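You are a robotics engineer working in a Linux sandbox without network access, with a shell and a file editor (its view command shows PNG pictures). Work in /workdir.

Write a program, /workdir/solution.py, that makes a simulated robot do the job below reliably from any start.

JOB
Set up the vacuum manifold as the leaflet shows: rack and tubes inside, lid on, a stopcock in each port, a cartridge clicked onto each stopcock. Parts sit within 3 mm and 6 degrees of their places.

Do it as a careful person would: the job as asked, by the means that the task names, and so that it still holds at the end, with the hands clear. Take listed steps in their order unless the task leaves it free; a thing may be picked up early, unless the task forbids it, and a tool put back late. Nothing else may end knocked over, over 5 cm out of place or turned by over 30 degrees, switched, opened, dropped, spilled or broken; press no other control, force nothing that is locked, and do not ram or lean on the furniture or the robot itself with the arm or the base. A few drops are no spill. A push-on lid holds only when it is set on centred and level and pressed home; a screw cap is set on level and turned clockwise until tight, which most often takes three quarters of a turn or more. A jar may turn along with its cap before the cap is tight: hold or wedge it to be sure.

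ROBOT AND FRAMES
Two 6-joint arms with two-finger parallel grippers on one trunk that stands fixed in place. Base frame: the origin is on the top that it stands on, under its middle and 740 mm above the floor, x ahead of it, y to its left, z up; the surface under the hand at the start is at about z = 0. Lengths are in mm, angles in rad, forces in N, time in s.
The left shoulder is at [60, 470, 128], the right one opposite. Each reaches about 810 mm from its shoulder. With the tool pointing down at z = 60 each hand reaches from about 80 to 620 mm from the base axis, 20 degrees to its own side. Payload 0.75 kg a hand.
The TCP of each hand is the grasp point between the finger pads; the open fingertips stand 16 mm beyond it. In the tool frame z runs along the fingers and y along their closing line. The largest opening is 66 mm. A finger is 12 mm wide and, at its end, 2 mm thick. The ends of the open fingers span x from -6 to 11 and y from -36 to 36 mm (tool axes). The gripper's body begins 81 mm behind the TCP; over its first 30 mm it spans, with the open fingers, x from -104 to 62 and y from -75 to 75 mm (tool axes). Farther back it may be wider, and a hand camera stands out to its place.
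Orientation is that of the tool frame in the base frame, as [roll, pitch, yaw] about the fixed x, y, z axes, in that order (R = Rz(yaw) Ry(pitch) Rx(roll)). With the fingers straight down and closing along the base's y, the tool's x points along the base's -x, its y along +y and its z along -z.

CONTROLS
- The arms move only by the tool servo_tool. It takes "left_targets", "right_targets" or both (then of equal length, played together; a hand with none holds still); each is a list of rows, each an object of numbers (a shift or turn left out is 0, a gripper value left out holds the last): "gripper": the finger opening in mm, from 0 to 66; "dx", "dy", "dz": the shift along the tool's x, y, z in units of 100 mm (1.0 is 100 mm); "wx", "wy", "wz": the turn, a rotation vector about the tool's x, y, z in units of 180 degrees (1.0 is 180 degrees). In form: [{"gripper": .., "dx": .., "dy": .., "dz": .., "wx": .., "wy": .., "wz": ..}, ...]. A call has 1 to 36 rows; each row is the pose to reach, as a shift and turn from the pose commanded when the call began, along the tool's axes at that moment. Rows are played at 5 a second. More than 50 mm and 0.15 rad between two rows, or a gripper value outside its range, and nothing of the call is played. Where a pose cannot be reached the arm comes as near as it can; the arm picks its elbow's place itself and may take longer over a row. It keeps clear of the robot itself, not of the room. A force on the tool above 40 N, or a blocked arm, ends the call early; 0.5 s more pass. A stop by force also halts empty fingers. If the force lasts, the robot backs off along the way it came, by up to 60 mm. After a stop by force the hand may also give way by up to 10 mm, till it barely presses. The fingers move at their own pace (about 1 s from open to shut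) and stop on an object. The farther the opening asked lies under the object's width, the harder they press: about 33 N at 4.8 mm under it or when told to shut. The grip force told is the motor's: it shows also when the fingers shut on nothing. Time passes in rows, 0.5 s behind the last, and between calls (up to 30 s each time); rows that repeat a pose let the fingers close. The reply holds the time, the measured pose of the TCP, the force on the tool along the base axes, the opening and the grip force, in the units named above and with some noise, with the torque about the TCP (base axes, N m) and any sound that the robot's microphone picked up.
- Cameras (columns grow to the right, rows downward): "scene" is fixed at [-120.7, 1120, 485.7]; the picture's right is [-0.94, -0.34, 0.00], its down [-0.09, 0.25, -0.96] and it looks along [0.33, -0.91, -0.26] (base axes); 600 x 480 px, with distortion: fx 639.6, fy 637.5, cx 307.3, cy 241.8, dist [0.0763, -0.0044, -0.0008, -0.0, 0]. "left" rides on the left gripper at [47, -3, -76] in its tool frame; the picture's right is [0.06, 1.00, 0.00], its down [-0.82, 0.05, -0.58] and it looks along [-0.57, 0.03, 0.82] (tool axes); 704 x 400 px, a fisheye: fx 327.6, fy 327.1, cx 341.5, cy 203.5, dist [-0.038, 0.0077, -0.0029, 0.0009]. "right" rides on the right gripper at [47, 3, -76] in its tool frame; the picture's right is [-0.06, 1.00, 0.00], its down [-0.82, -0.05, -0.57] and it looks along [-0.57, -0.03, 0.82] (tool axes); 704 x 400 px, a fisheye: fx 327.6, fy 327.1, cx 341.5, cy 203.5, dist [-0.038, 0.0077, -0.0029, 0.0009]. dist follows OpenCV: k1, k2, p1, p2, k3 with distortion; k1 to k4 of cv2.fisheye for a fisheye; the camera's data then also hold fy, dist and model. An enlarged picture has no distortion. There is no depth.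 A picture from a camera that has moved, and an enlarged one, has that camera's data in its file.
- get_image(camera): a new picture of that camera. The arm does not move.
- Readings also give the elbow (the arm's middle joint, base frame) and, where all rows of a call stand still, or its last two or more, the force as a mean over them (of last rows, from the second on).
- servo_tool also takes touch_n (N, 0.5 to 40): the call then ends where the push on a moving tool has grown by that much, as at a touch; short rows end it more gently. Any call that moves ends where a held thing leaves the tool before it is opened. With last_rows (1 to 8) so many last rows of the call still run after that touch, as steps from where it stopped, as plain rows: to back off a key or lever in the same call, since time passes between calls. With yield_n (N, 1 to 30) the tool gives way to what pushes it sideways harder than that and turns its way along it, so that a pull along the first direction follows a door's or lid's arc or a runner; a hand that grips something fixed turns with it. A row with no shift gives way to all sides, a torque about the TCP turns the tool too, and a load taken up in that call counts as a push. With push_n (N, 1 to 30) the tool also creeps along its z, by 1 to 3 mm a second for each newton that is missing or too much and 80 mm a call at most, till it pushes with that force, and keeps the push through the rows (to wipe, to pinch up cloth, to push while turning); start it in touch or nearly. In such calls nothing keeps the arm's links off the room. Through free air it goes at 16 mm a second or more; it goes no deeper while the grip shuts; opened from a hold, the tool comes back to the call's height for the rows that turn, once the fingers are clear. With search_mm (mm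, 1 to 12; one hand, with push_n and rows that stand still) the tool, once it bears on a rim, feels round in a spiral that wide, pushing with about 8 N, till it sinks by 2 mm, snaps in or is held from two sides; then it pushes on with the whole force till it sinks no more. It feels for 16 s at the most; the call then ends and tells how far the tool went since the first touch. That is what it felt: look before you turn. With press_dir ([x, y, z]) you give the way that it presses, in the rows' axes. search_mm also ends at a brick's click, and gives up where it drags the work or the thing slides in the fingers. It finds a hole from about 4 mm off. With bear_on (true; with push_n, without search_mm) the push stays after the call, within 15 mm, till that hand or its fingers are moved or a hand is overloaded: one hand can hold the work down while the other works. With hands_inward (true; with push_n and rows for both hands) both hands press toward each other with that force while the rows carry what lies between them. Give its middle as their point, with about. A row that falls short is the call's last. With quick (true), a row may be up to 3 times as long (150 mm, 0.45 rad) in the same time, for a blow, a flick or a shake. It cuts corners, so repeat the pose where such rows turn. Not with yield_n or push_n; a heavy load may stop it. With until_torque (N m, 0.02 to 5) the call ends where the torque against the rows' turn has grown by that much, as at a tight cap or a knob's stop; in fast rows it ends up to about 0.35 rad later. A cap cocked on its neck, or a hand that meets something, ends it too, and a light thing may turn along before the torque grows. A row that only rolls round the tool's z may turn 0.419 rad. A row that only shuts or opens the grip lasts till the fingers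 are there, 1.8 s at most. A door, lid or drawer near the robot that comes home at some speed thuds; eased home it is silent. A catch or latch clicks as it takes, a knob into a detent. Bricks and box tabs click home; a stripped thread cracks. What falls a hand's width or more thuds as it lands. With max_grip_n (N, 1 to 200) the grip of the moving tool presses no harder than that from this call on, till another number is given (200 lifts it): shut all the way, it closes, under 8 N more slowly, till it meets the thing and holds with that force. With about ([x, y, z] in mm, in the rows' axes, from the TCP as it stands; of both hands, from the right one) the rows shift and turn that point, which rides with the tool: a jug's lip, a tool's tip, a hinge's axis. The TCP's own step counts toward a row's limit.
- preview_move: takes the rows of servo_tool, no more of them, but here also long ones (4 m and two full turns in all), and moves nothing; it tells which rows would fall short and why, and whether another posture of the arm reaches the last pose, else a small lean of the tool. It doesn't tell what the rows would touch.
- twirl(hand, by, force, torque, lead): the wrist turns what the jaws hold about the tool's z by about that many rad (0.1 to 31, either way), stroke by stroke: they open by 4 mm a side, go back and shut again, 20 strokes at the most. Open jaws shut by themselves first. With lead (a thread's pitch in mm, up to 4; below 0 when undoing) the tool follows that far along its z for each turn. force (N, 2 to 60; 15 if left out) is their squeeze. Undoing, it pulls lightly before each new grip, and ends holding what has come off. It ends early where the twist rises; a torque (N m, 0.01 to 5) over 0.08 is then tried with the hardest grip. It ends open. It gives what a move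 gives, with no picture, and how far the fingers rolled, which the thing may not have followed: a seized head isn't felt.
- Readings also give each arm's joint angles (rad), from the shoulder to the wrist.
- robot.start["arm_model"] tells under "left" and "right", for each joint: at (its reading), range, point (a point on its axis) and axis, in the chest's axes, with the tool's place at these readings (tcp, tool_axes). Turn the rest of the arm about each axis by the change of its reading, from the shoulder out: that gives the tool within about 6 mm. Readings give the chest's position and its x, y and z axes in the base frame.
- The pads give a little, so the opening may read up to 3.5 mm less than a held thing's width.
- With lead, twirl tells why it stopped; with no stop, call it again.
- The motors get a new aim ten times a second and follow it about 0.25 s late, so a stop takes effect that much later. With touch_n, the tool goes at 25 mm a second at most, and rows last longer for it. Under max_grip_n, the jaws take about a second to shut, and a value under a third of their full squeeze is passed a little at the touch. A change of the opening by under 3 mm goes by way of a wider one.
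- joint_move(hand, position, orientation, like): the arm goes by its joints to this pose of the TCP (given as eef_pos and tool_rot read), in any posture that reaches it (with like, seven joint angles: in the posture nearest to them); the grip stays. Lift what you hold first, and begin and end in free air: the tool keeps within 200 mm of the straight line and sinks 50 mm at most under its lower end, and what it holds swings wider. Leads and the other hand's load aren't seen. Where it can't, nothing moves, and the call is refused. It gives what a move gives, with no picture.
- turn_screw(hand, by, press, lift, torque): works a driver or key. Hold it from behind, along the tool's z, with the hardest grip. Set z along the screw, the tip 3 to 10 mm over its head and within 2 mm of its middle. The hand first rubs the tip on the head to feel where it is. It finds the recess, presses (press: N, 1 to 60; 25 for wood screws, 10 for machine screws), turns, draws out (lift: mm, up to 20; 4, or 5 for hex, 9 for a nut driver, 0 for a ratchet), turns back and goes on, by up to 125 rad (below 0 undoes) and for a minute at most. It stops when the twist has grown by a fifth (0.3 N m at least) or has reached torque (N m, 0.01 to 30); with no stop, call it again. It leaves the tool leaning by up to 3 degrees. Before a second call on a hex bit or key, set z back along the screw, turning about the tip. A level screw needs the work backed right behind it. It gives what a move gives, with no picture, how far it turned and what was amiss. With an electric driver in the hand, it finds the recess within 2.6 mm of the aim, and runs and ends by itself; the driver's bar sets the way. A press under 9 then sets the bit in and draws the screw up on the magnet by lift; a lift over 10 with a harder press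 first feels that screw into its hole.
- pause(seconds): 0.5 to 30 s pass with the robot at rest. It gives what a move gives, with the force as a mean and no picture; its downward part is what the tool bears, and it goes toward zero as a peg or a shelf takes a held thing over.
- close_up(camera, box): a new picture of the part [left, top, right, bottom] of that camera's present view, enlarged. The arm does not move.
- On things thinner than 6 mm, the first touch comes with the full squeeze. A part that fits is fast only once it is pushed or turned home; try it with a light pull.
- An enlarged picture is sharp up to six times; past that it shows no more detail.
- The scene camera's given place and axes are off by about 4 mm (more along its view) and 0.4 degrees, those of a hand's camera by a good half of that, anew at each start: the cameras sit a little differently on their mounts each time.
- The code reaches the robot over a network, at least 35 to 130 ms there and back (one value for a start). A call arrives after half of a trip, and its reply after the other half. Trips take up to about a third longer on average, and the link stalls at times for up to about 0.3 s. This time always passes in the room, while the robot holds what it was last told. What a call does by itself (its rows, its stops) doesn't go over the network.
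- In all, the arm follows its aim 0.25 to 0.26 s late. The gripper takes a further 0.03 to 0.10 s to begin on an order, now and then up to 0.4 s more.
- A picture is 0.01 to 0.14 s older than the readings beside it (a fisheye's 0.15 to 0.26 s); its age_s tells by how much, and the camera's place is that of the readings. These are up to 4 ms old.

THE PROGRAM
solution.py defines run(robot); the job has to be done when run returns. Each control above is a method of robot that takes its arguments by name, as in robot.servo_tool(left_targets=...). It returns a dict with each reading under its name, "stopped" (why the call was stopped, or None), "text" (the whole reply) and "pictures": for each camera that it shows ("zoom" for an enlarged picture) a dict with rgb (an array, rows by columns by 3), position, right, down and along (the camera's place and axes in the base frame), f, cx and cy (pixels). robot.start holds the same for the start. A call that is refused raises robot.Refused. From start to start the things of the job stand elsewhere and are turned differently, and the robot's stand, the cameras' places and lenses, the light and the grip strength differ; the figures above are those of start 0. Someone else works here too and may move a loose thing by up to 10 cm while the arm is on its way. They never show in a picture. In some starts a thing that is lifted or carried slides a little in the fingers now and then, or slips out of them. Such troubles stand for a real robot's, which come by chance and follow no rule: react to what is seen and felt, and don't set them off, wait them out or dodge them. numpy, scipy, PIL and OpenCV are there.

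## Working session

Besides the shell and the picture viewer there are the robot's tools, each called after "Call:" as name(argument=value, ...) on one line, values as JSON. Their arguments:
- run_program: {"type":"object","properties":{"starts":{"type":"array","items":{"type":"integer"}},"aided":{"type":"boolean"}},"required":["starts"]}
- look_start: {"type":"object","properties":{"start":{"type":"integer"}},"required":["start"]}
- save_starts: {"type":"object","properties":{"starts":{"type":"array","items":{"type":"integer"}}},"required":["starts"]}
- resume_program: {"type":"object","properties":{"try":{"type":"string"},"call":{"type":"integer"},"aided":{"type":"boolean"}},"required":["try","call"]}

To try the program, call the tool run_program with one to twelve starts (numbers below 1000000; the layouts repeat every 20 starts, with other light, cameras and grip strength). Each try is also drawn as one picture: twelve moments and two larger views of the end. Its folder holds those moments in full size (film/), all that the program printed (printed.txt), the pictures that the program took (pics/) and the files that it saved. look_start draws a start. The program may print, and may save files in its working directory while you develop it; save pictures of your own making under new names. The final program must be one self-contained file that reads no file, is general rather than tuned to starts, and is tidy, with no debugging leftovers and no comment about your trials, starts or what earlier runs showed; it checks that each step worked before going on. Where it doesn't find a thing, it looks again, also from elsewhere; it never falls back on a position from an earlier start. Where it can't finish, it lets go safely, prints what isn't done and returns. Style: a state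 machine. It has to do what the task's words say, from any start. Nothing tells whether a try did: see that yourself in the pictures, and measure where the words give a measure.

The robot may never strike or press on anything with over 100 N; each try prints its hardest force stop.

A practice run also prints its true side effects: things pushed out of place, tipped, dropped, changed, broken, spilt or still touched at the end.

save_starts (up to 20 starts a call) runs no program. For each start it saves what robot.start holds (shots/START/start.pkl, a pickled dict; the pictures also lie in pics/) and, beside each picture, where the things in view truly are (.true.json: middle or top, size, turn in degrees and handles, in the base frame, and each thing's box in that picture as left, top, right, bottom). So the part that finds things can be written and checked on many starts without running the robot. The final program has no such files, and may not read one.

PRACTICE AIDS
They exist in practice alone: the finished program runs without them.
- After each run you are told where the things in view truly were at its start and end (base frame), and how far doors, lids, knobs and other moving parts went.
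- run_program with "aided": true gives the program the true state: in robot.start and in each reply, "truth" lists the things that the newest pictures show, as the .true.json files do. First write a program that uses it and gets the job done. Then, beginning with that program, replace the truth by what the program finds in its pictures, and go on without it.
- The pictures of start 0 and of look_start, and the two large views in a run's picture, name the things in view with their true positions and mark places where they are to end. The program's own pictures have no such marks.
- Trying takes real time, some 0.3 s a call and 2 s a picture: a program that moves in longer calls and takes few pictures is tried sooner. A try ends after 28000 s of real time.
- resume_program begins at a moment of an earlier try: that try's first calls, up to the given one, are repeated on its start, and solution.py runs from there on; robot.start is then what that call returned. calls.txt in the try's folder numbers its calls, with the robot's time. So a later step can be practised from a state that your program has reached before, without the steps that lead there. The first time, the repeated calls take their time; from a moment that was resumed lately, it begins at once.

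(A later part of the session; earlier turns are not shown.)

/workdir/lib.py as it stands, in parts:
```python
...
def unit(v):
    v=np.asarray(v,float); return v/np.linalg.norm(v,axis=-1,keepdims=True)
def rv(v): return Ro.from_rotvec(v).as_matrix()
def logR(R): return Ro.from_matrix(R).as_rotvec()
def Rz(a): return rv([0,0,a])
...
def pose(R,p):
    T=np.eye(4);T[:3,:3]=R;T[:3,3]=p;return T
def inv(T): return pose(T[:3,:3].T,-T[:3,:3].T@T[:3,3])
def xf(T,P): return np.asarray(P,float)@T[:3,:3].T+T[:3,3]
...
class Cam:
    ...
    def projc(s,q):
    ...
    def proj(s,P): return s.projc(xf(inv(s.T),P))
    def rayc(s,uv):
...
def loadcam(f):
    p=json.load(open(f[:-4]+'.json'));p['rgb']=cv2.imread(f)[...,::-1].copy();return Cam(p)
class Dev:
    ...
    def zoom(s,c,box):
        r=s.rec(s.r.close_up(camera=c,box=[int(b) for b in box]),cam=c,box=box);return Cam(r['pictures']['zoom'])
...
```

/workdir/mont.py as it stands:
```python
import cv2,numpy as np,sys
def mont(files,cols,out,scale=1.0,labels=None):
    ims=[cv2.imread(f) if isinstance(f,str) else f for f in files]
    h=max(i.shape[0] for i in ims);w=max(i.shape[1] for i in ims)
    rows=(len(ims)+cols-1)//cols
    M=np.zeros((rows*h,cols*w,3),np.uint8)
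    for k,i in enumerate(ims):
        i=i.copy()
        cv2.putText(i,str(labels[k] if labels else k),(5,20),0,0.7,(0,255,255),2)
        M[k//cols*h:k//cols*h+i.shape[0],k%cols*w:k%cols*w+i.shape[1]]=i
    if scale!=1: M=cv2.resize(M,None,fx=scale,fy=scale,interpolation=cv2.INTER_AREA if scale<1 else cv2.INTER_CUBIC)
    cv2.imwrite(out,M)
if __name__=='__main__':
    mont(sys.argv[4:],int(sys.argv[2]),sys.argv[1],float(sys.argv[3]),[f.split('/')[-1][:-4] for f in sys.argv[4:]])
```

Call:
run_program(starts=[13])

```text
start 13: the program ran to its end; ended at 53 s after 58 calls; force stops 0; side effects: none; picture: runs/006_start13/film.png
truly, at the start (base frame, mm): vacuum tank middle [322.0, 14.0, 61.0], turned -94.0 degrees; collection rack middle [250.0, 270.0, 52.0], turned -90.0 degrees; collection tube middle [365.0, 332.0, 49.0], turned -90.0 degrees; collection tube middle [365.0, 270.0, 49.0], turned -90.0 degrees; collection tube middle [365.0, 208.0, 49.0], turned -90.0 degrees; collection tube middle [450.0, 332.0, 49.0], turned -90.0 degrees; collection tube middle [450.0, 270.0, 49.0], turned -90.0 degrees; collection tube middle [450.0, 208.0, 49.0], turned -90.0 degrees; manifold lid middle [245.0, -280.0, 24.0], turned -90.0 degrees; stopcock middle [249.0, -142.0, 19.0], turned 177.0 degrees; stopcock middle [314.0, -199.0, 23.0], turned -32.0 degrees; stopcock middle [205.0, -18.0, 19.0], turned -165.0 degrees; stopcock middle [330.0, -235.0, 23.0], turned -167.0 degrees; stopcock middle [431.0, -46.0, 19.0], turned 41.0 degrees; stopcock middle [663.0, -280.0, 19.0], turned 76.0 degrees; extraction cartridge middle [537.0, -303.0, 9.0], turned 2.0 degrees
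truly, at the end (base frame, mm): vacuum tank middle [322.0, 14.0, 61.0], turned -94.0 degrees; collection rack middle [261.0, 261.0, 52.0], turned -89.0 degrees; collection tube middle [365.0, 332.0, 49.0], turned -90.0 degrees; collection tube middle [365.0, 270.0, 49.0], turned -90.0 degrees; collection tube middle [365.0, 208.0, 49.0], turned -90.0 degrees; collection tube middle [450.0, 270.0, 49.0], turned -90.0 degrees; manifold lid middle [241.0, -284.0, 24.0], turned -89.0 degrees; stopcock middle [249.0, -142.0, 19.0], turned 177.0 degrees; stopcock middle [314.0, -199.0, 23.0], turned -32.0 degrees; stopcock middle [205.0, -18.0, 19.0], turned -165.0 degrees; stopcock middle [330.0, -235.0, 23.0], turned -167.0 degrees; stopcock middle [431.0, -46.0, 19.0], turned 41.0 degrees; stopcock middle [663.0, -280.0, 19.0], turned 76.0 degrees; extraction cartridge middle [537.0, -303.0, 9.0], turned 2.0 degrees; extraction cartridge middle [162.0, -190.0, 8.0], turned 0.0 degrees; extraction cartridge middle [424.0, -291.0, 13.0], turned -4.0 degrees
[207.4  283.18 217.33] [ 0.9  -0.4   2.01  0.    1.54  0.6 ]
[249.88 425.2  121.45] [-0.26 -0.44  2.46 -0.5   1.31 -2.01]
[260.83 300.24 102.07] [ 1.02 -0.47  2.59  0.68  0.71  1.28]
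[357.09 270.   145.42] [0.59 0.03 1.81 0.   1.3  0.59]
[229.25 158.44 228.82] [ 1.09 -0.21  1.83  0.03  1.22  0.09]
[321.97  46.32 231.61] [ 1.02  0.55  0.75  0.    1.84 -0.55]
[ 244.91 -388.33   43.72] [-0.25 -0.17  2.66  0.81  1.04 -2.38]
[ 273.15 -241.06   39.77] [ 0.83 -0.18  2.62 -0.18  0.1   0.21]
[ 556.9  -303.     60.14] [0.32 0.66 1.14 0.   1.34 0.32]
real 122.50670146942139 1797894835.703381
```

```bash
cd /workdir; ls runs/006_start13/pics/*.png | xargs -n1 basename | tr '\n' ' '; python3 mont.py v/a.png 3 0.9 $(ls runs/006_start13/pics/*_zoom.png | head -9)
```

```text
000_left.png 000_right.png 000_scene.png 004_left.png 005_zoom.png 008_left.png 009_zoom.png 013_left.png 014_zoom.png 016_left.png 017_zoom.png 020_left.png 021_zoom.png 023_left.png 024_zoom.png 027_right.png 028_zoom.png 032_right.png 033_zoom.png 036_right.png 037_zoom.png 041_left.png 042_zoom.png 043_zoom.png 044_right.png 047_left.png 048_zoom.png 049_zoom.png 050_right.png 052_left.png 053_zoom.png 054_zoom.png 055_right.png 058_left.png 059_zoom.png 060_zoom.png 061_right.png 063_left.png 064_zoom.png 065_zoom.png 066_right.png 
```

View /workdir/v/a.png

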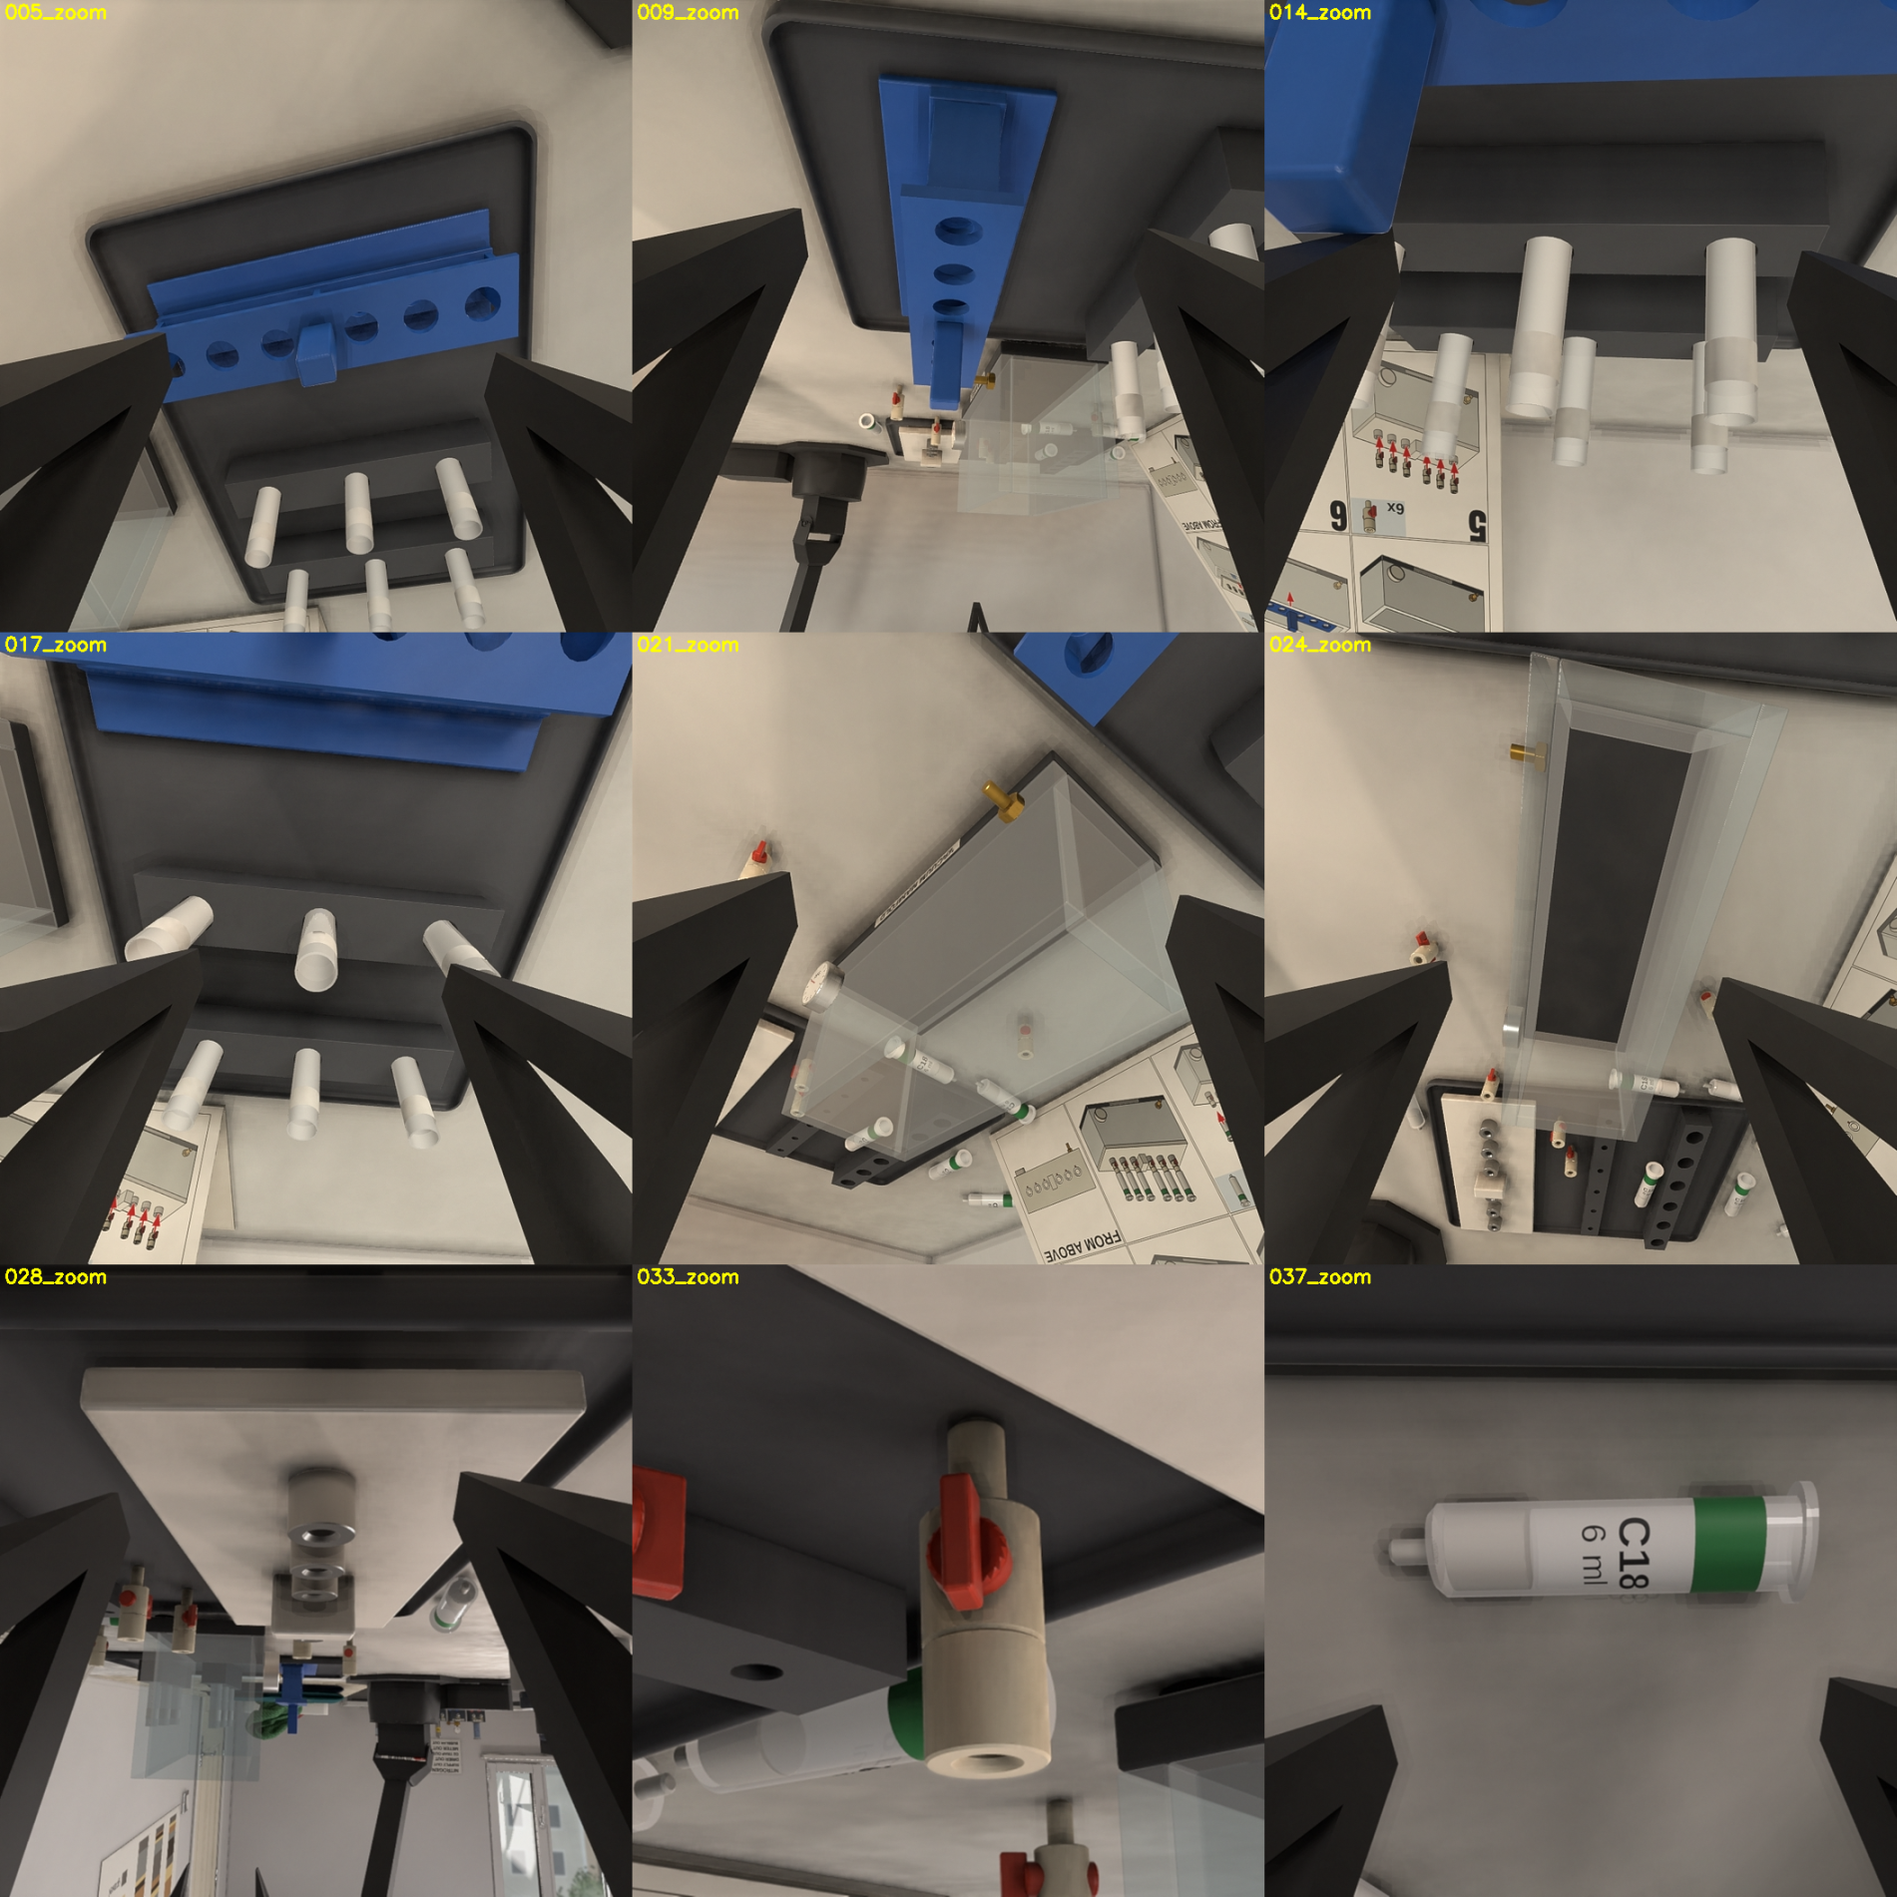

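```bash
cd /workdir; python3 mont.py v/a.png 3 0.8 runs/006_start13/pics/{042,048,053,059,049,054}_zoom.png; python3 mont.py v/b.png 2 1 runs/006_start13/pics/{044,050,066}_right.png runs/006_start13/pics/052_left.png
```

```text
(no output)
```

View /workdir/v/a.png

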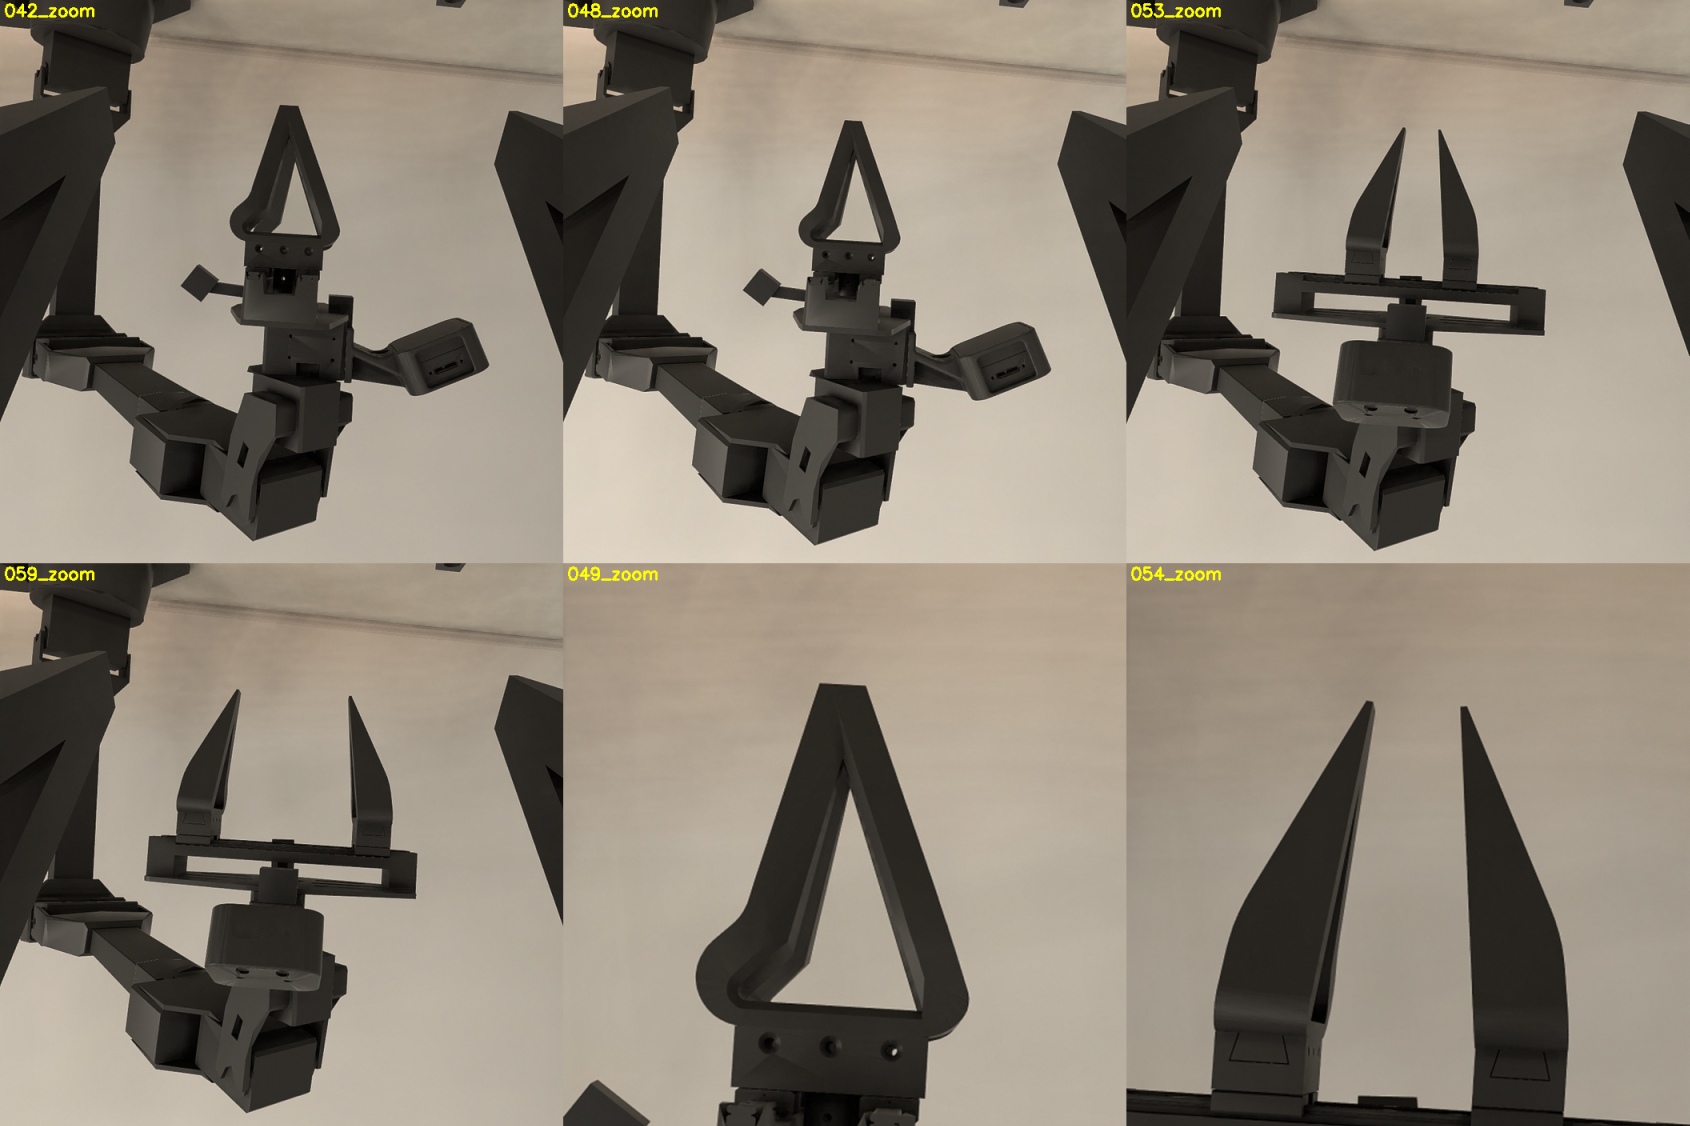

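View /workdir/v/b.png

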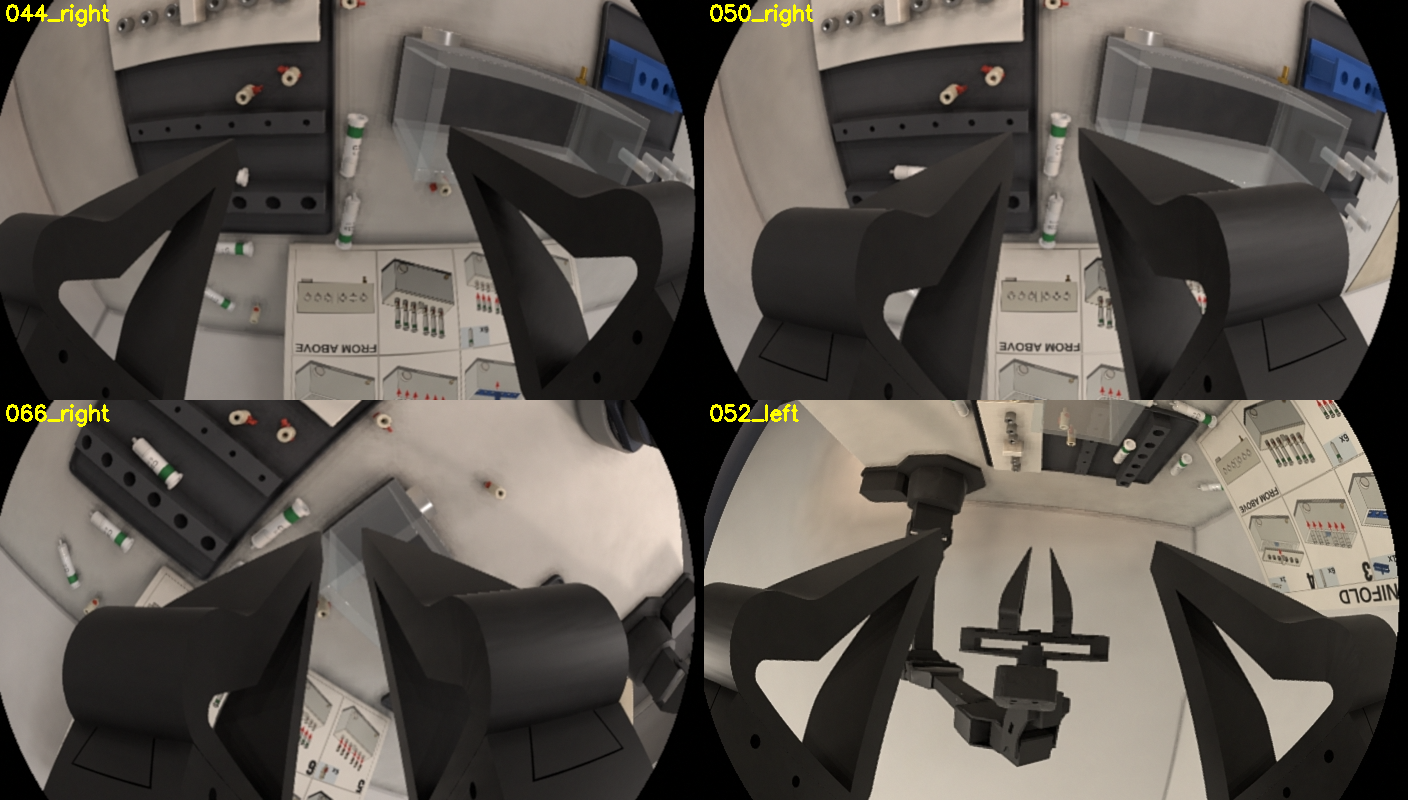

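```bash
cd /workdir; ls runs/005_start2/pics | head -12 | tr '\n' ' '; cat > meas.py <<'E'
from lib import *
import sys
def grid(f,out,box=None,k=1):
    im=cv2.imread(f)
    x0=y0=0
    if box: x0,y0=box[:2];im=im[box[1]:box[3],box[0]:box[2]]
    im=cv2.resize(im,None,fx=k,fy=k,interpolation=cv2.INTER_CUBIC)
    st=50 if k<2 else 20
    for x in range((x0//st+1)*st,x0+int(im.shape[1]/k),st):
        X=int((x-x0+.5)*k);cv2.line(im,(X,0),(X,8),(0,255,255));cv2.putText(im,str(x),(X-10,20),0,.35,(0,255,255))
    for y in range((y0//st+1)*st,y0+int(im.shape[0]/k),st):
        Y=int((y-y0+.5)*k);cv2.line(im,(0,Y),(8,Y),(0,255,255));cv2.putText(im,str(y),(10,Y+3),0,.35,(0,255,255))
    cv2.imwrite(out,im)
def ortho(cam,T,z,xr,yr,k=4):
    X,Y=np.meshgrid(np.arange(xr[0]*k,xr[1]*k)/k,np.arange(yr[1]*k,yr[0]*k,-1)/k)
    u=cam.proj(xf(T,np.stack([X,Y,0*X+z],-1))).astype(np.float32)
    im=cv2.remap(cam.rgb[...,::-1].copy(),u[...,0],u[...,1],cv2.INTER_CUBIC)
    for x in range(-(-xr[0]//10)*10,xr[1],10):
        a=(x-xr[0])*k;cv2.line(im,(a,0),(a,8),(0,255,255))
        if x%20==0: cv2.putText(im,str(x),(a-10,20),0,.35,(0,255,255))
    for y in range(-(-yr[0]//10)*10,yr[1],10):
        a=(yr[1]-y)*k;cv2.line(im,(0,a),(8,a),(0,255,255));cv2.putText(im,str(y),(10,a+3),0,.35,(0,255,255))
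    return im
E
python3 -c "
from meas import *
from mont import mont
import glob
T=pose(Rz(-np.pi/2),[245,-280,4])
ims=[ortho(loadcam(sorted(glob.glob(f'runs/005_start{s}/pics/*zoom.png'))[0]),T,z,(-125,125),(-60,60),4) for s,z in ((2,18),(13,18),(10,28),(1,28))]
mont(ims,2,'v/a.png',1)
"
```

```text
000_left.json 000_left.png 000_right.json 000_right.png 000_scene.json 000_scene.png 003_scene.json 003_scene.png 004_zoom.json 004_zoom.png 006_right.json 006_right.png 
```

View /workdir/v/a.png

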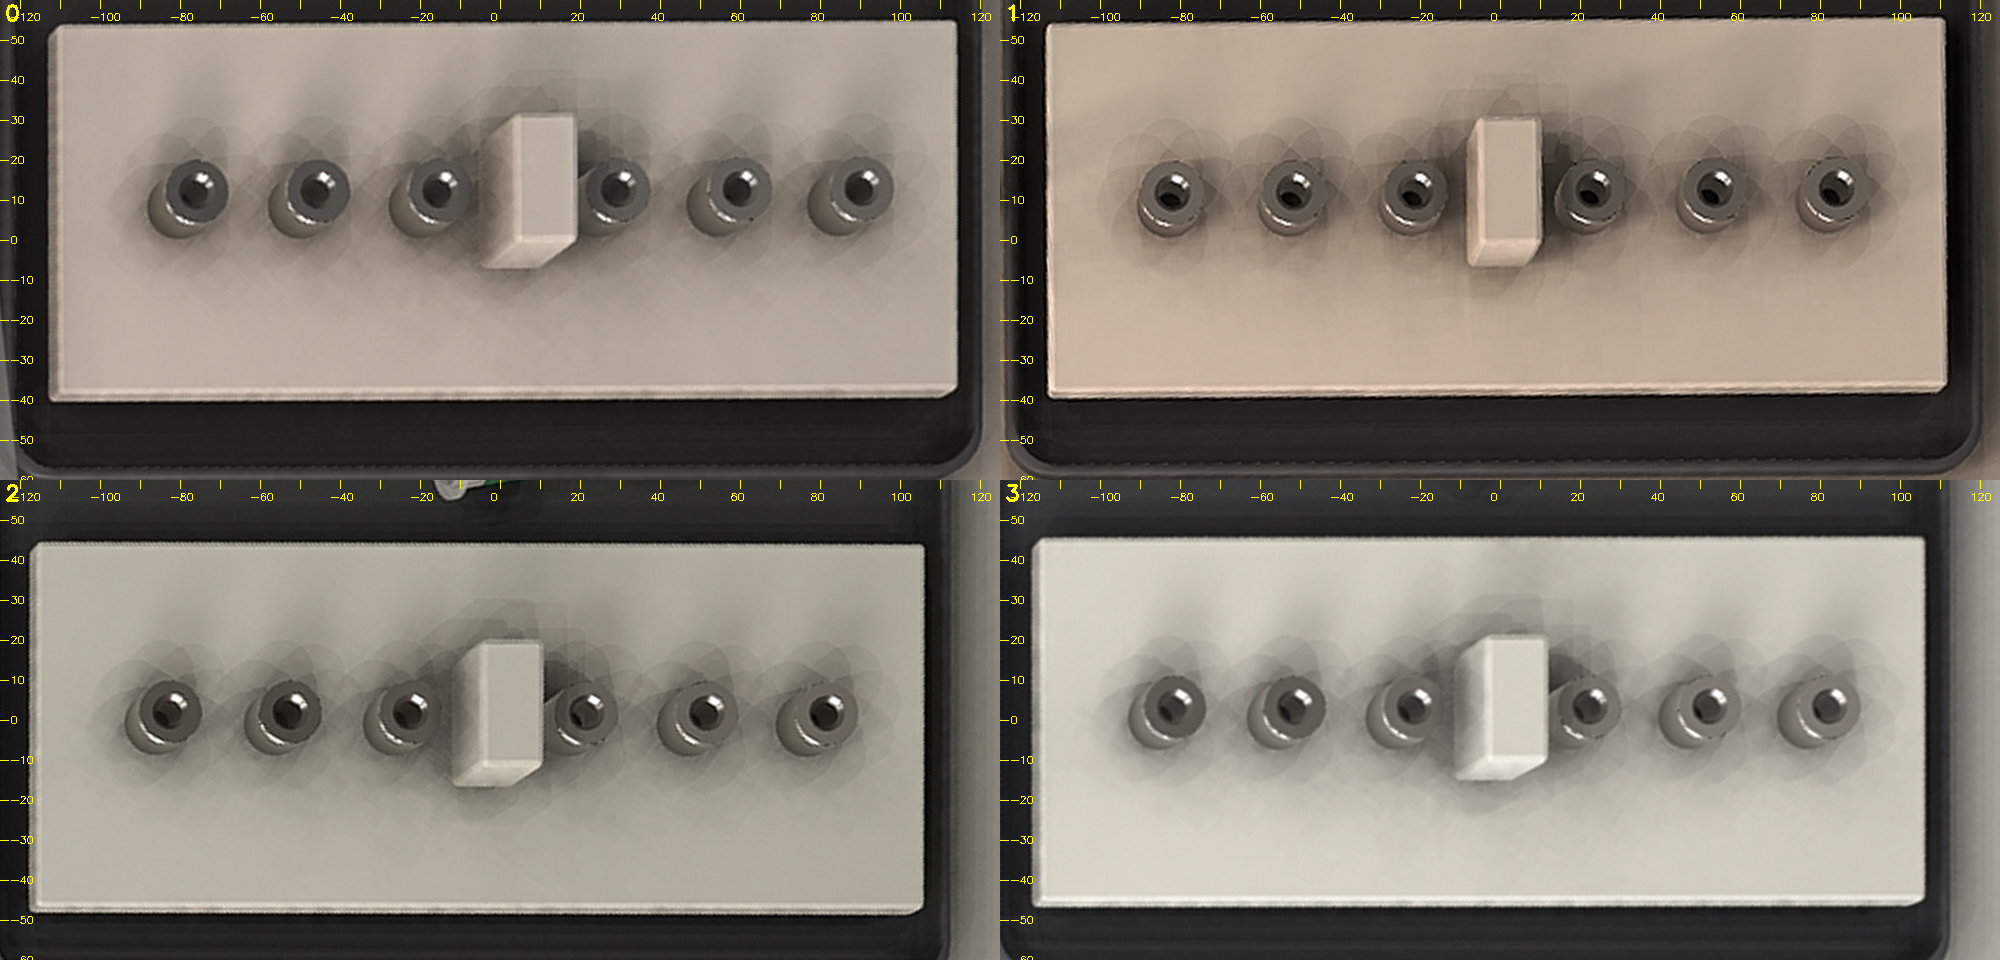

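```bash
cd /workdir; cat > vis.py <<'E'
from lib import *
from scipy.ndimage import map_coordinates
PAINT={'white':(0,0,0),'metal':(-.6,0,0),'dark':(-1.2,0,0),'blue':(-.5,-.6,-.9),'green':(-.7,-.8,.1),'red':(-.5,1.1,.7),'cream':(0,.05,.2),'brass':(-.3,.3,1.),'glass':(0,0,0),'hole':(-1.5,0,0)}
def colours(rgb,blur=0.8):
    g=np.log(cv2.GaussianBlur(rgb.astype(np.float32),(0,0),blur)+12)
    return np.stack([g.mean(2),g[...,0]-g[...,1],(g[...,0]+g[...,1])/2-g[...,2]],-1)
def sample(img,uv):
    uv=np.asarray(uv,np.float32);sh=uv.shape[:-1];n=int(np.prod(sh));pad=-n%512
    m=np.concatenate([uv.reshape(-1,2),np.zeros((pad,2),np.float32)]).reshape(-1,512,2)
    o=cv2.remap(img,m,None,cv2.INTER_LINEAR,borderMode=cv2.BORDER_REPLICATE)
    return o.reshape(n+pad,-1)[:n].reshape(sh+img.shape[2:])
def basis(a):
    a=unit(a);u=unit(np.cross(a,[0,1,0] if abs(a[1])<.9 else [1,0,0]));return u,np.cross(a,u)
class Box:
    def __init__(s,lo,hi,paint,creases=True):
        s.lo,s.hi,s.paint,s.creases=np.array(lo,float),np.array(hi,float),paint,creases
    def edges(s,eye,step):
        out=[];c=(s.lo+s.hi)/2;h=(s.hi-s.lo)/2
        for k in range(3):
            i,j=(k+1)%3,(k+2)%3;n=max(int(2*h[k]/step),1)
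            for a in(-1,1):
                for b in(-1,1):
                    seen=int(a*(eye[i]-c[i])>h[i])+int(b*(eye[j]-c[j])>h[j])
                    if s.paint!='glass' and (seen==0 or seen==2 and not s.creases): continue
                    P=np.tile(c,(n,1));P[:,k]+=((np.arange(n)+.5)/n*2-1)*h[k];P[:,i]+=a*h[i];P[:,j]+=b*h[j]
                    N=np.zeros((n,3));N[:,i]=a;N[:,j]=b
                    out.append((P,np.tile(np.eye(3)[k],(n,1)),N))
        return out
    def hit(s,eye,D,e):
        with np.errstate(divide='ignore',invalid='ignore'):
            a=(s.lo+e-eye)/D;b=(s.hi-e-eye)/D
        t0=np.minimum(a,b).max(1);t1=np.maximum(a,b).min(1)
        return np.where((t0<t1)&(t1>0),t0,np.inf)
class Rod:
    def __init__(s,a,b,r,paint,ends=(1,1),sides=True):
        s.a,s.b,s.r,s.paint,s.ends,s.sides=np.array(a,float),np.array(b,float),r,paint,ends,sides
        s.len=np.linalg.norm(s.b-s.a);s.ax=(s.b-s.a)/s.len;s.u,s.v=basis(s.ax)
    def edges(s,eye,step):
        out=[];n=max(int(6.283*s.r/step),12);t=(np.arange(n)+.5)*6.283/n
        Rr=np.outer(np.cos(t),s.u)+np.outer(np.sin(t),s.v)
        for c,sg,on in((s.a,-1,s.ends[0]),(s.b,1,s.ends[1])):
            if on:
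                P=c+s.r*Rr;keep=(((eye-P)*Rr).sum(1)>0)|(sg*(eye-c)@s.ax>0)
                out.append((P[keep],np.cross(s.ax,Rr)[keep],(Rr*(s.sides*0+1)+sg*s.ax*s.sides)[keep]))
        w=eye-s.a;w=w-(w@s.ax)*s.ax;d=np.linalg.norm(w)
        if s.sides and d>s.r:
            n=max(int(s.len/step),2);w=w/d
            for sg in(-1,1):
                N=w*s.r/d+sg*np.cross(s.ax,w)*np.sqrt(1-(s.r/d)**2)
                out.append((s.a+s.r*N+np.outer((np.arange(n)+.5)/n*s.len,s.ax),np.tile(s.ax,(n,1)),np.tile(N,(n,1))))
        return out
    def hit(s,eye,D,e):
        o=eye-s.a;oz=o@s.ax;dz=D@s.ax+1e-12;op=o-oz*s.ax;dp=D-np.outer(dz,s.ax)
        A=(dp*dp).sum(1)+1e-12;B=dp@op;q=B*B-A*(op@op-(s.r-e)**2);rt=np.sqrt(np.maximum(q,0))
        e=min(e,s.len/3);z0=(e-oz)/dz;z1=(s.len-e-oz)/dz
        t0=np.maximum((-B-rt)/A,np.minimum(z0,z1));t1=np.minimum((-B+rt)/A,np.maximum(z0,z1))
        return np.where((q>0)&(t0<t1)&(t1>0),t0,np.inf)
def disc(c,r,paint='hole',n=(0,0,1)):
    return Rod(np.array(c)-.02*np.array(n),np.array(c)+.04*np.array(n),r,paint,(0,1),False)
def first_hit(parts,eye,P,e):
    t=np.array([p.hit(eye,P-eye,e) if p.paint!='glass' else np.full(len(P),np.inf) for p in parts])
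    return t.min(0),t.argmin(0)
def edges(parts,eye,step):
    E=[(P,T,N,np.full(len(P),i)) for i,p in enumerate(parts) for P,T,N in p.edges(eye,step)]
    P,T,N,I=(np.concatenate(x) for x in zip(*E))
    keep=first_hit(parts,eye,P,.1)[0]>1-.15/np.linalg.norm(P-eye,axis=1)
    P,T,N,I=P[keep],T[keep],N[keep],I[keep]
    S=unit(np.cross(T,P-eye));S*=np.where((S*N).sum(1)<0,-1,1)[:,None]
    col=np.array([PAINT[p.paint] for p in parts],float)
    ti,ii=first_hit(parts,eye,P-.3*S,0);to,io=first_hit(parts,eye,P+.3*S,0)
    inner=np.where(np.isfinite(ti)[:,None],col[ii],col[I]);free=~np.isfinite(to)
    C=inner-np.where(free[:,None],0,col[io])
    chroma=np.linalg.norm(C[:,1:],axis=1)>.3
    C[chroma,0]=0
    signed=np.linalg.norm(C,axis=1)>.3
    C=np.where(signed[:,None],C/(np.linalg.norm(C,axis=1,keepdims=True)+1e-9),0)
    return P,T,S,C,I
def response(G,C):
    "G: (n,k,3) colour steps inward"
    return np.where(C.any(1)[:,None],(G*C[:,None]).sum(-1),np.sqrt(G[...,0]**2+2*G[...,1]**2+2*G[...,2]**2)*.8)
def prep(cam):
    if not hasattr(cam,'col'): cam.col=colours(cam.rgb)
    if not hasattr(cam,'mask'):
        cam.mask=np.zeros(cam.rgb.shape[:2],np.uint8);cam.mask[3:-3,3:-3]=1
def usable(cam,uv):
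    H,W=cam.mask.shape
    return cam.mask[np.clip(np.round(uv[...,1]).astype(int),0,H-1),np.clip(np.round(uv[...,0]).astype(int),0,W-1)]>0
def trace(parts,cam,M,reach,px=5):
    "M: object in camera frame"
    eye=inv(M)[:3,3];dist=np.linalg.norm(M[:3,3])
    P,T,S,C,I=edges(parts,eye,max(px*dist/cam.f[0],.3))
    Q=xf(M,P);uv=cam.projc(Q);ok=usable(cam,uv)&(Q[:,2]>5)
    P,T,S,C,I,Q,uv=(x[ok] for x in(P,T,S,C,I,Q,uv))
    if len(P)<4: return None
    t=unit(cam.projc(xf(M,P+.1*T))-uv);n=np.c_[-t[:,1],t[:,0]]
    n*=np.sign(((cam.projc(xf(M,P+.1*S))-uv)*n).sum(1)+1e-12)[:,None]
    k=np.arange(-reach-2,reach+3.)
    pts=uv[:,None]+k[None,:,None]*n[:,None]
    prof=sum(sample(cam.col,pts+a*t[:,None]) for a in(-1.5,0,1.5))/3
    r=response(prof[:,:-2]-prof[:,2:],C)*usable(cam,pts[:,1:-1])
    return P,uv,n,r,I
def twist(x): return pose(rv(x[3:]),x[:3])
def fit(parts,cam,M,reach=(8,5,3,2,2),info=None,M0=None,floor=.03):
    prep(cam);M0=M if M0 is None else M0
    info=np.diag(1/np.array([30,30,30,.2,.2,.2])**2) if info is None else info
    for L in reach:
        tr=trace(parts,cam,M,L+2)
        if tr is None: return M,None,0,None
        P,uv,n,r,I=tr
        a,b,c=r[:,:-2],r[:,1:-1],r[:,2:]
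        peak=(b>a)&(b>=c)&(b>floor)
        off=np.arange(-L-2,L+3.)+np.where(peak,.5*(a-c)/np.where(peak,a-2*b+c,1),0)
        st=np.where(peak,np.minimum(b/.25,1)**.7*np.sqrt(np.maximum(b,0)/(b.max(1,keepdims=True)+1e-6).clip(1e-6)),0)
        J=np.stack([((cam.projc(xf(M@twist(e*s),P))-uv)*n).sum(1)/s for e,s in zip(np.eye(6),[.05]*3+[.001]*3)],1)
        D=inv(M0)@M;x0=np.r_[D[:3,3],logR(D[:3,:3])];x=np.zeros(6);rows=np.arange(len(P))
        for sg in np.geomspace(L,max(L/3,.7),4):
            e=off-(J@x)[:,None];w=st/(1+(e/sg)**2)**2
            j=w.argmax(1);w=w[rows,j];H=J.T@(J*w[:,None])/sg**2*.15
            x=np.linalg.solve(H+info,J.T@(w*off[rows,j])/sg**2*.15-info@x0)
        M=M@twist(x)
    e=off[rows,j]-J@x;good=(np.abs(e)<1.2)&(st[rows,j]>0)
    return M,H,good.mean(),dict(P=P,uv=uv+n*(J@x)[:,None],n=n,e=e,w=w,I=I,good=good)
def scores(parts,cam,M,moves,px=8,soft=1.0):
    "edge support for each of the poses moves @ M (camera frame)"
    prep(cam);eye=inv(M)[:3,3];dist=np.linalg.norm(M[:3,3])
    P,T,S,C,I=edges(parts,eye,max(px*dist/cam.f[0],.3))
    col=cv2.GaussianBlur(cam.col,(0,0),soft);out=[]
    for mv in np.array_split(moves,len(moves)*len(P)//150000+1):
        A=mv@M;X=lambda P:P@A[:,:3,:3].transpose(0,2,1)+A[:,None,:3,3]
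        uv=cam.projc(X(P));t=unit(cam.projc(X(P+.1*T))-uv);n=np.stack([-t[...,1],t[...,0]],-1)
        n*=np.sign(((cam.projc(X(P+.1*S))-uv)*n).sum(-1)+1e-12)[...,None]
        G=sample(col,uv-n*1.2*soft)-sample(col,uv+n*1.2*soft)
        r=response(G.transpose(1,0,2),C).T
        out.append((np.tanh(r/.25)*usable(cam,uv)).mean(1))
    return np.concatenate(out)
def finger_mask(cam,gap):
    prep(cam)
    Tc=pose(np.array([[-.057,1,0],[-.82,-.047,-.57],[-.57,-.033,.82]]).T,[47,3,-76]) if cam.hand=='right' else pose(np.array([[.057,1,0],[-.82,.047,-.57],[-.57,.033,.82]]).T,[47,-3,-76])
    H,W=cam.mask.shape;v,u=np.mgrid[0:H:2,0:W:2];D=cam.rayc(np.stack([u,v],-1))@Tc[:3,:3].T;o=Tc[:3,3]
    m=np.zeros(u.shape,bool)
    for z in np.arange(18,-62,-2.):
        t=(z-o[2])/np.maximum(D[...,2],1e-3);x=o[0]+t*D[...,0];y=np.abs(o[1]+t*D[...,1]);d=16-z
        m|=(x<10+.42*d)&(x>-6-.35*d)&(y>gap/2-1.5)&(y<gap/2+4+.36*d)
    m|=D[...,2]<.25
    if cam.model=='fisheye': m|=np.hypot(u-cam.c[0],v-cam.c[1])>338
    cam.mask&=cv2.resize((~m).astype(np.uint8),(W,H),interpolation=cv2.INTER_NEAREST)
def draw(parts,cam,M,k=2,img=None,colour=(0,255,0),crop=False,px=5):
    prep(cam)
    if img is None:
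        img=cam.rgb[...,::-1].copy();img[cam.mask==0]=img[cam.mask==0]*[1,1,.5]
        img=cv2.resize(img,None,fx=k,fy=k,interpolation=cv2.INTER_CUBIC)
    P,T,S,C,I=edges(parts,inv(M)[:3,3],px*np.linalg.norm(M[:3,3])/cam.f[0]);uv=(cam.projc(xf(M,P))+.5)*k-.5
    for p in uv: cv2.circle(img,(int(p[0]*16),int(p[1]*16)),10,colour,-1,cv2.LINE_AA,4)
    if crop:
        a=np.maximum(uv.min(0)-30,0).astype(int);b=(uv.max(0)+30).astype(int);img=img[a[1]:b[1],a[0]:b[0]]
    return img
PORTS=[-82,-52,-22,22,52,82]
def lid(z0=6,z1=14,z2=26,z3=40,r=8,rh=3.2):
    return [Box([-112,-46,z0],[112,46,z1],'white',False),Box([-8,-15,z1],[8,15,z3],'white')]+[Rod([x,0,z1],[x,0,z2],r,'metal') for x in PORTS]
def shapefit(make,p0,views,iters=4):
    "views: [cam,M]; refines shape parameters and the poses in turn"
    p=np.array(p0,float)
    for it in range(iters):
        A=np.eye(len(p))*.05;b=np.zeros(len(p))
        for v in views:
            cam=v[0];parts=make(*p);v[1],H,q,d=fit(parts,cam,v[1],(6,3,2) if it==0 else (3,2));M=v[1]
            from scipy.spatial import cKDTree
            eye=inv(M)[:3,3];Js=[];P=d['P'];uv=cam.projc(xf(M,P));n=d['n']
            for i in range(len(p)):
                pp=p.copy();pp[i]+=.1;col=np.zeros(len(P));pn=make(*pp)
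                for k,(a,c) in enumerate(zip(parts,pn)):
                    sel=d['I']==k
                    if not sel.any(): continue
                    ea,ec=a.edges(eye,.2),c.edges(eye,.2)
                    Pc=np.concatenate([e[0] for e in ec]);Tc=np.concatenate([e[1] for e in ec]);j=cKDTree(Pc).query(P[sel])[1]
                    dv=Pc[j]-P[sel];dv-=(dv*Tc[j]).sum(1)[:,None]*Tc[j]
                    col[sel]=((cam.projc(xf(M,P[sel]+dv))-uv[sel])*n[sel]).sum(1)/.1
                Js.append(col)
            Js=np.array(Js).T;J=np.stack([((cam.projc(xf(M@twist(e*s),P))-uv)*n).sum(1)/s for e,s in zip(np.eye(6),[.05]*3+[.001]*3)],1)
            w=np.sqrt(d['w'])[:,None];J*=w;Js*=w;e=d['e']*w[:,0]
            Js-=J@np.linalg.solve(J.T@J+np.diag([1e-2]*3+[10]*3),J.T@Js)
            A+=Js.T@Js;b+=Js.T@e
        p+=np.linalg.solve(A,b)*1.3
    return p,1/np.sqrt(np.diag(A))
def turns(a,n,roll,nr):
    return np.array([pose(rv([x,y,z]),[0,0,0]) for x in np.linspace(-a,a,n) for y in np.linspace(-a,a,n) for z in np.linspace(-roll,roll,nr)])
E
cat > an2.py <<'E'
from vis import *
from mont import mont
import glob
L=lid();T=pose(Rz(-np.pi/2),[245,-280,4]);views=[]
mv=turns(.13,27,.1,5)
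for f in sorted(glob.glob('runs/005_start2/pics/0*_right.png'))[1:]:
    c=loadcam(f);c.hand='right';finger_mask(c,66);M=inv(c.T)@T
    s=scores(L,c,M,mv,soft=2.5,px=12);M=mv[s.argmax()]@M
    M,H,q,d=fit(L,c,M,(10,8,5,3,2));print(f,s.max().round(2),round(q,2),end=';')
    if q>.5: views.append([c,M])
p,sd=shapefit(lid,[6,14,26,40,8],views,6);print(p,sd)
mont([draw(lid(*p),c,M,1.0) for c,M in views[:6]],3,'v/a.png')
E
time python3 an2.py
```

```text
runs/005_start2/pics/006_right.png 0.79 0.75;runs/005_start2/pics/009_right.png 0.59 0.74;runs/005_start2/pics/011_right.png 0.57 0.76;runs/005_start2/pics/013_right.png 0.7 0.77;runs/005_start2/pics/016_right.png 0.66 0.83;runs/005_start2/pics/018_right.png 0.73 0.87;runs/005_start2/pics/021_right.png 0.57 0.75;runs/005_start2/pics/023_right.png 0.73 0.72;runs/005_start2/pics/026_right.png 0.72 0.91;runs/005_start2/pics/028_right.png 0.71 0.9;runs/005_start2/pics/030_right.png 0.74 0.87;runs/005_start2/pics/033_right.png 0.4 0.86;runs/005_start2/pics/035_right.png 0.56 0.85;runs/005_start2/pics/038_right.png 0.7 0.89;runs/005_start2/pics/040_right.png 0.57 0.8;runs/005_start2/pics/043_right.png 0.66 0.79;runs/005_start2/pics/045_right.png 0.71 0.81;runs/005_start2/pics/048_right.png 0.46 0.84;runs/005_start2/pics/050_right.png 0.76 0.9;runs/005_start2/pics/053_right.png 0.72 0.84;runs/005_start2/pics/055_right.png 0.71 0.81;runs/005_start2/pics/057_right.png 0.51 0.78;[ 8.47 17.23 29.71 40.4   7.92] [0.22 0.13 0.12 0.22 0.03]/workdir/vis.py:113: RuntimeWarning: invalid value encountered in power
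  st=np.where(peak,np.minimum(b/.25,1)**.7*np.sqrt(np.maximum(b,0)/(b.max(1,keepdims=True)+1e-6).clip(1e-6)),0)

real	0m32.665s
user	0m32.067s
sys	0m1.282s
```

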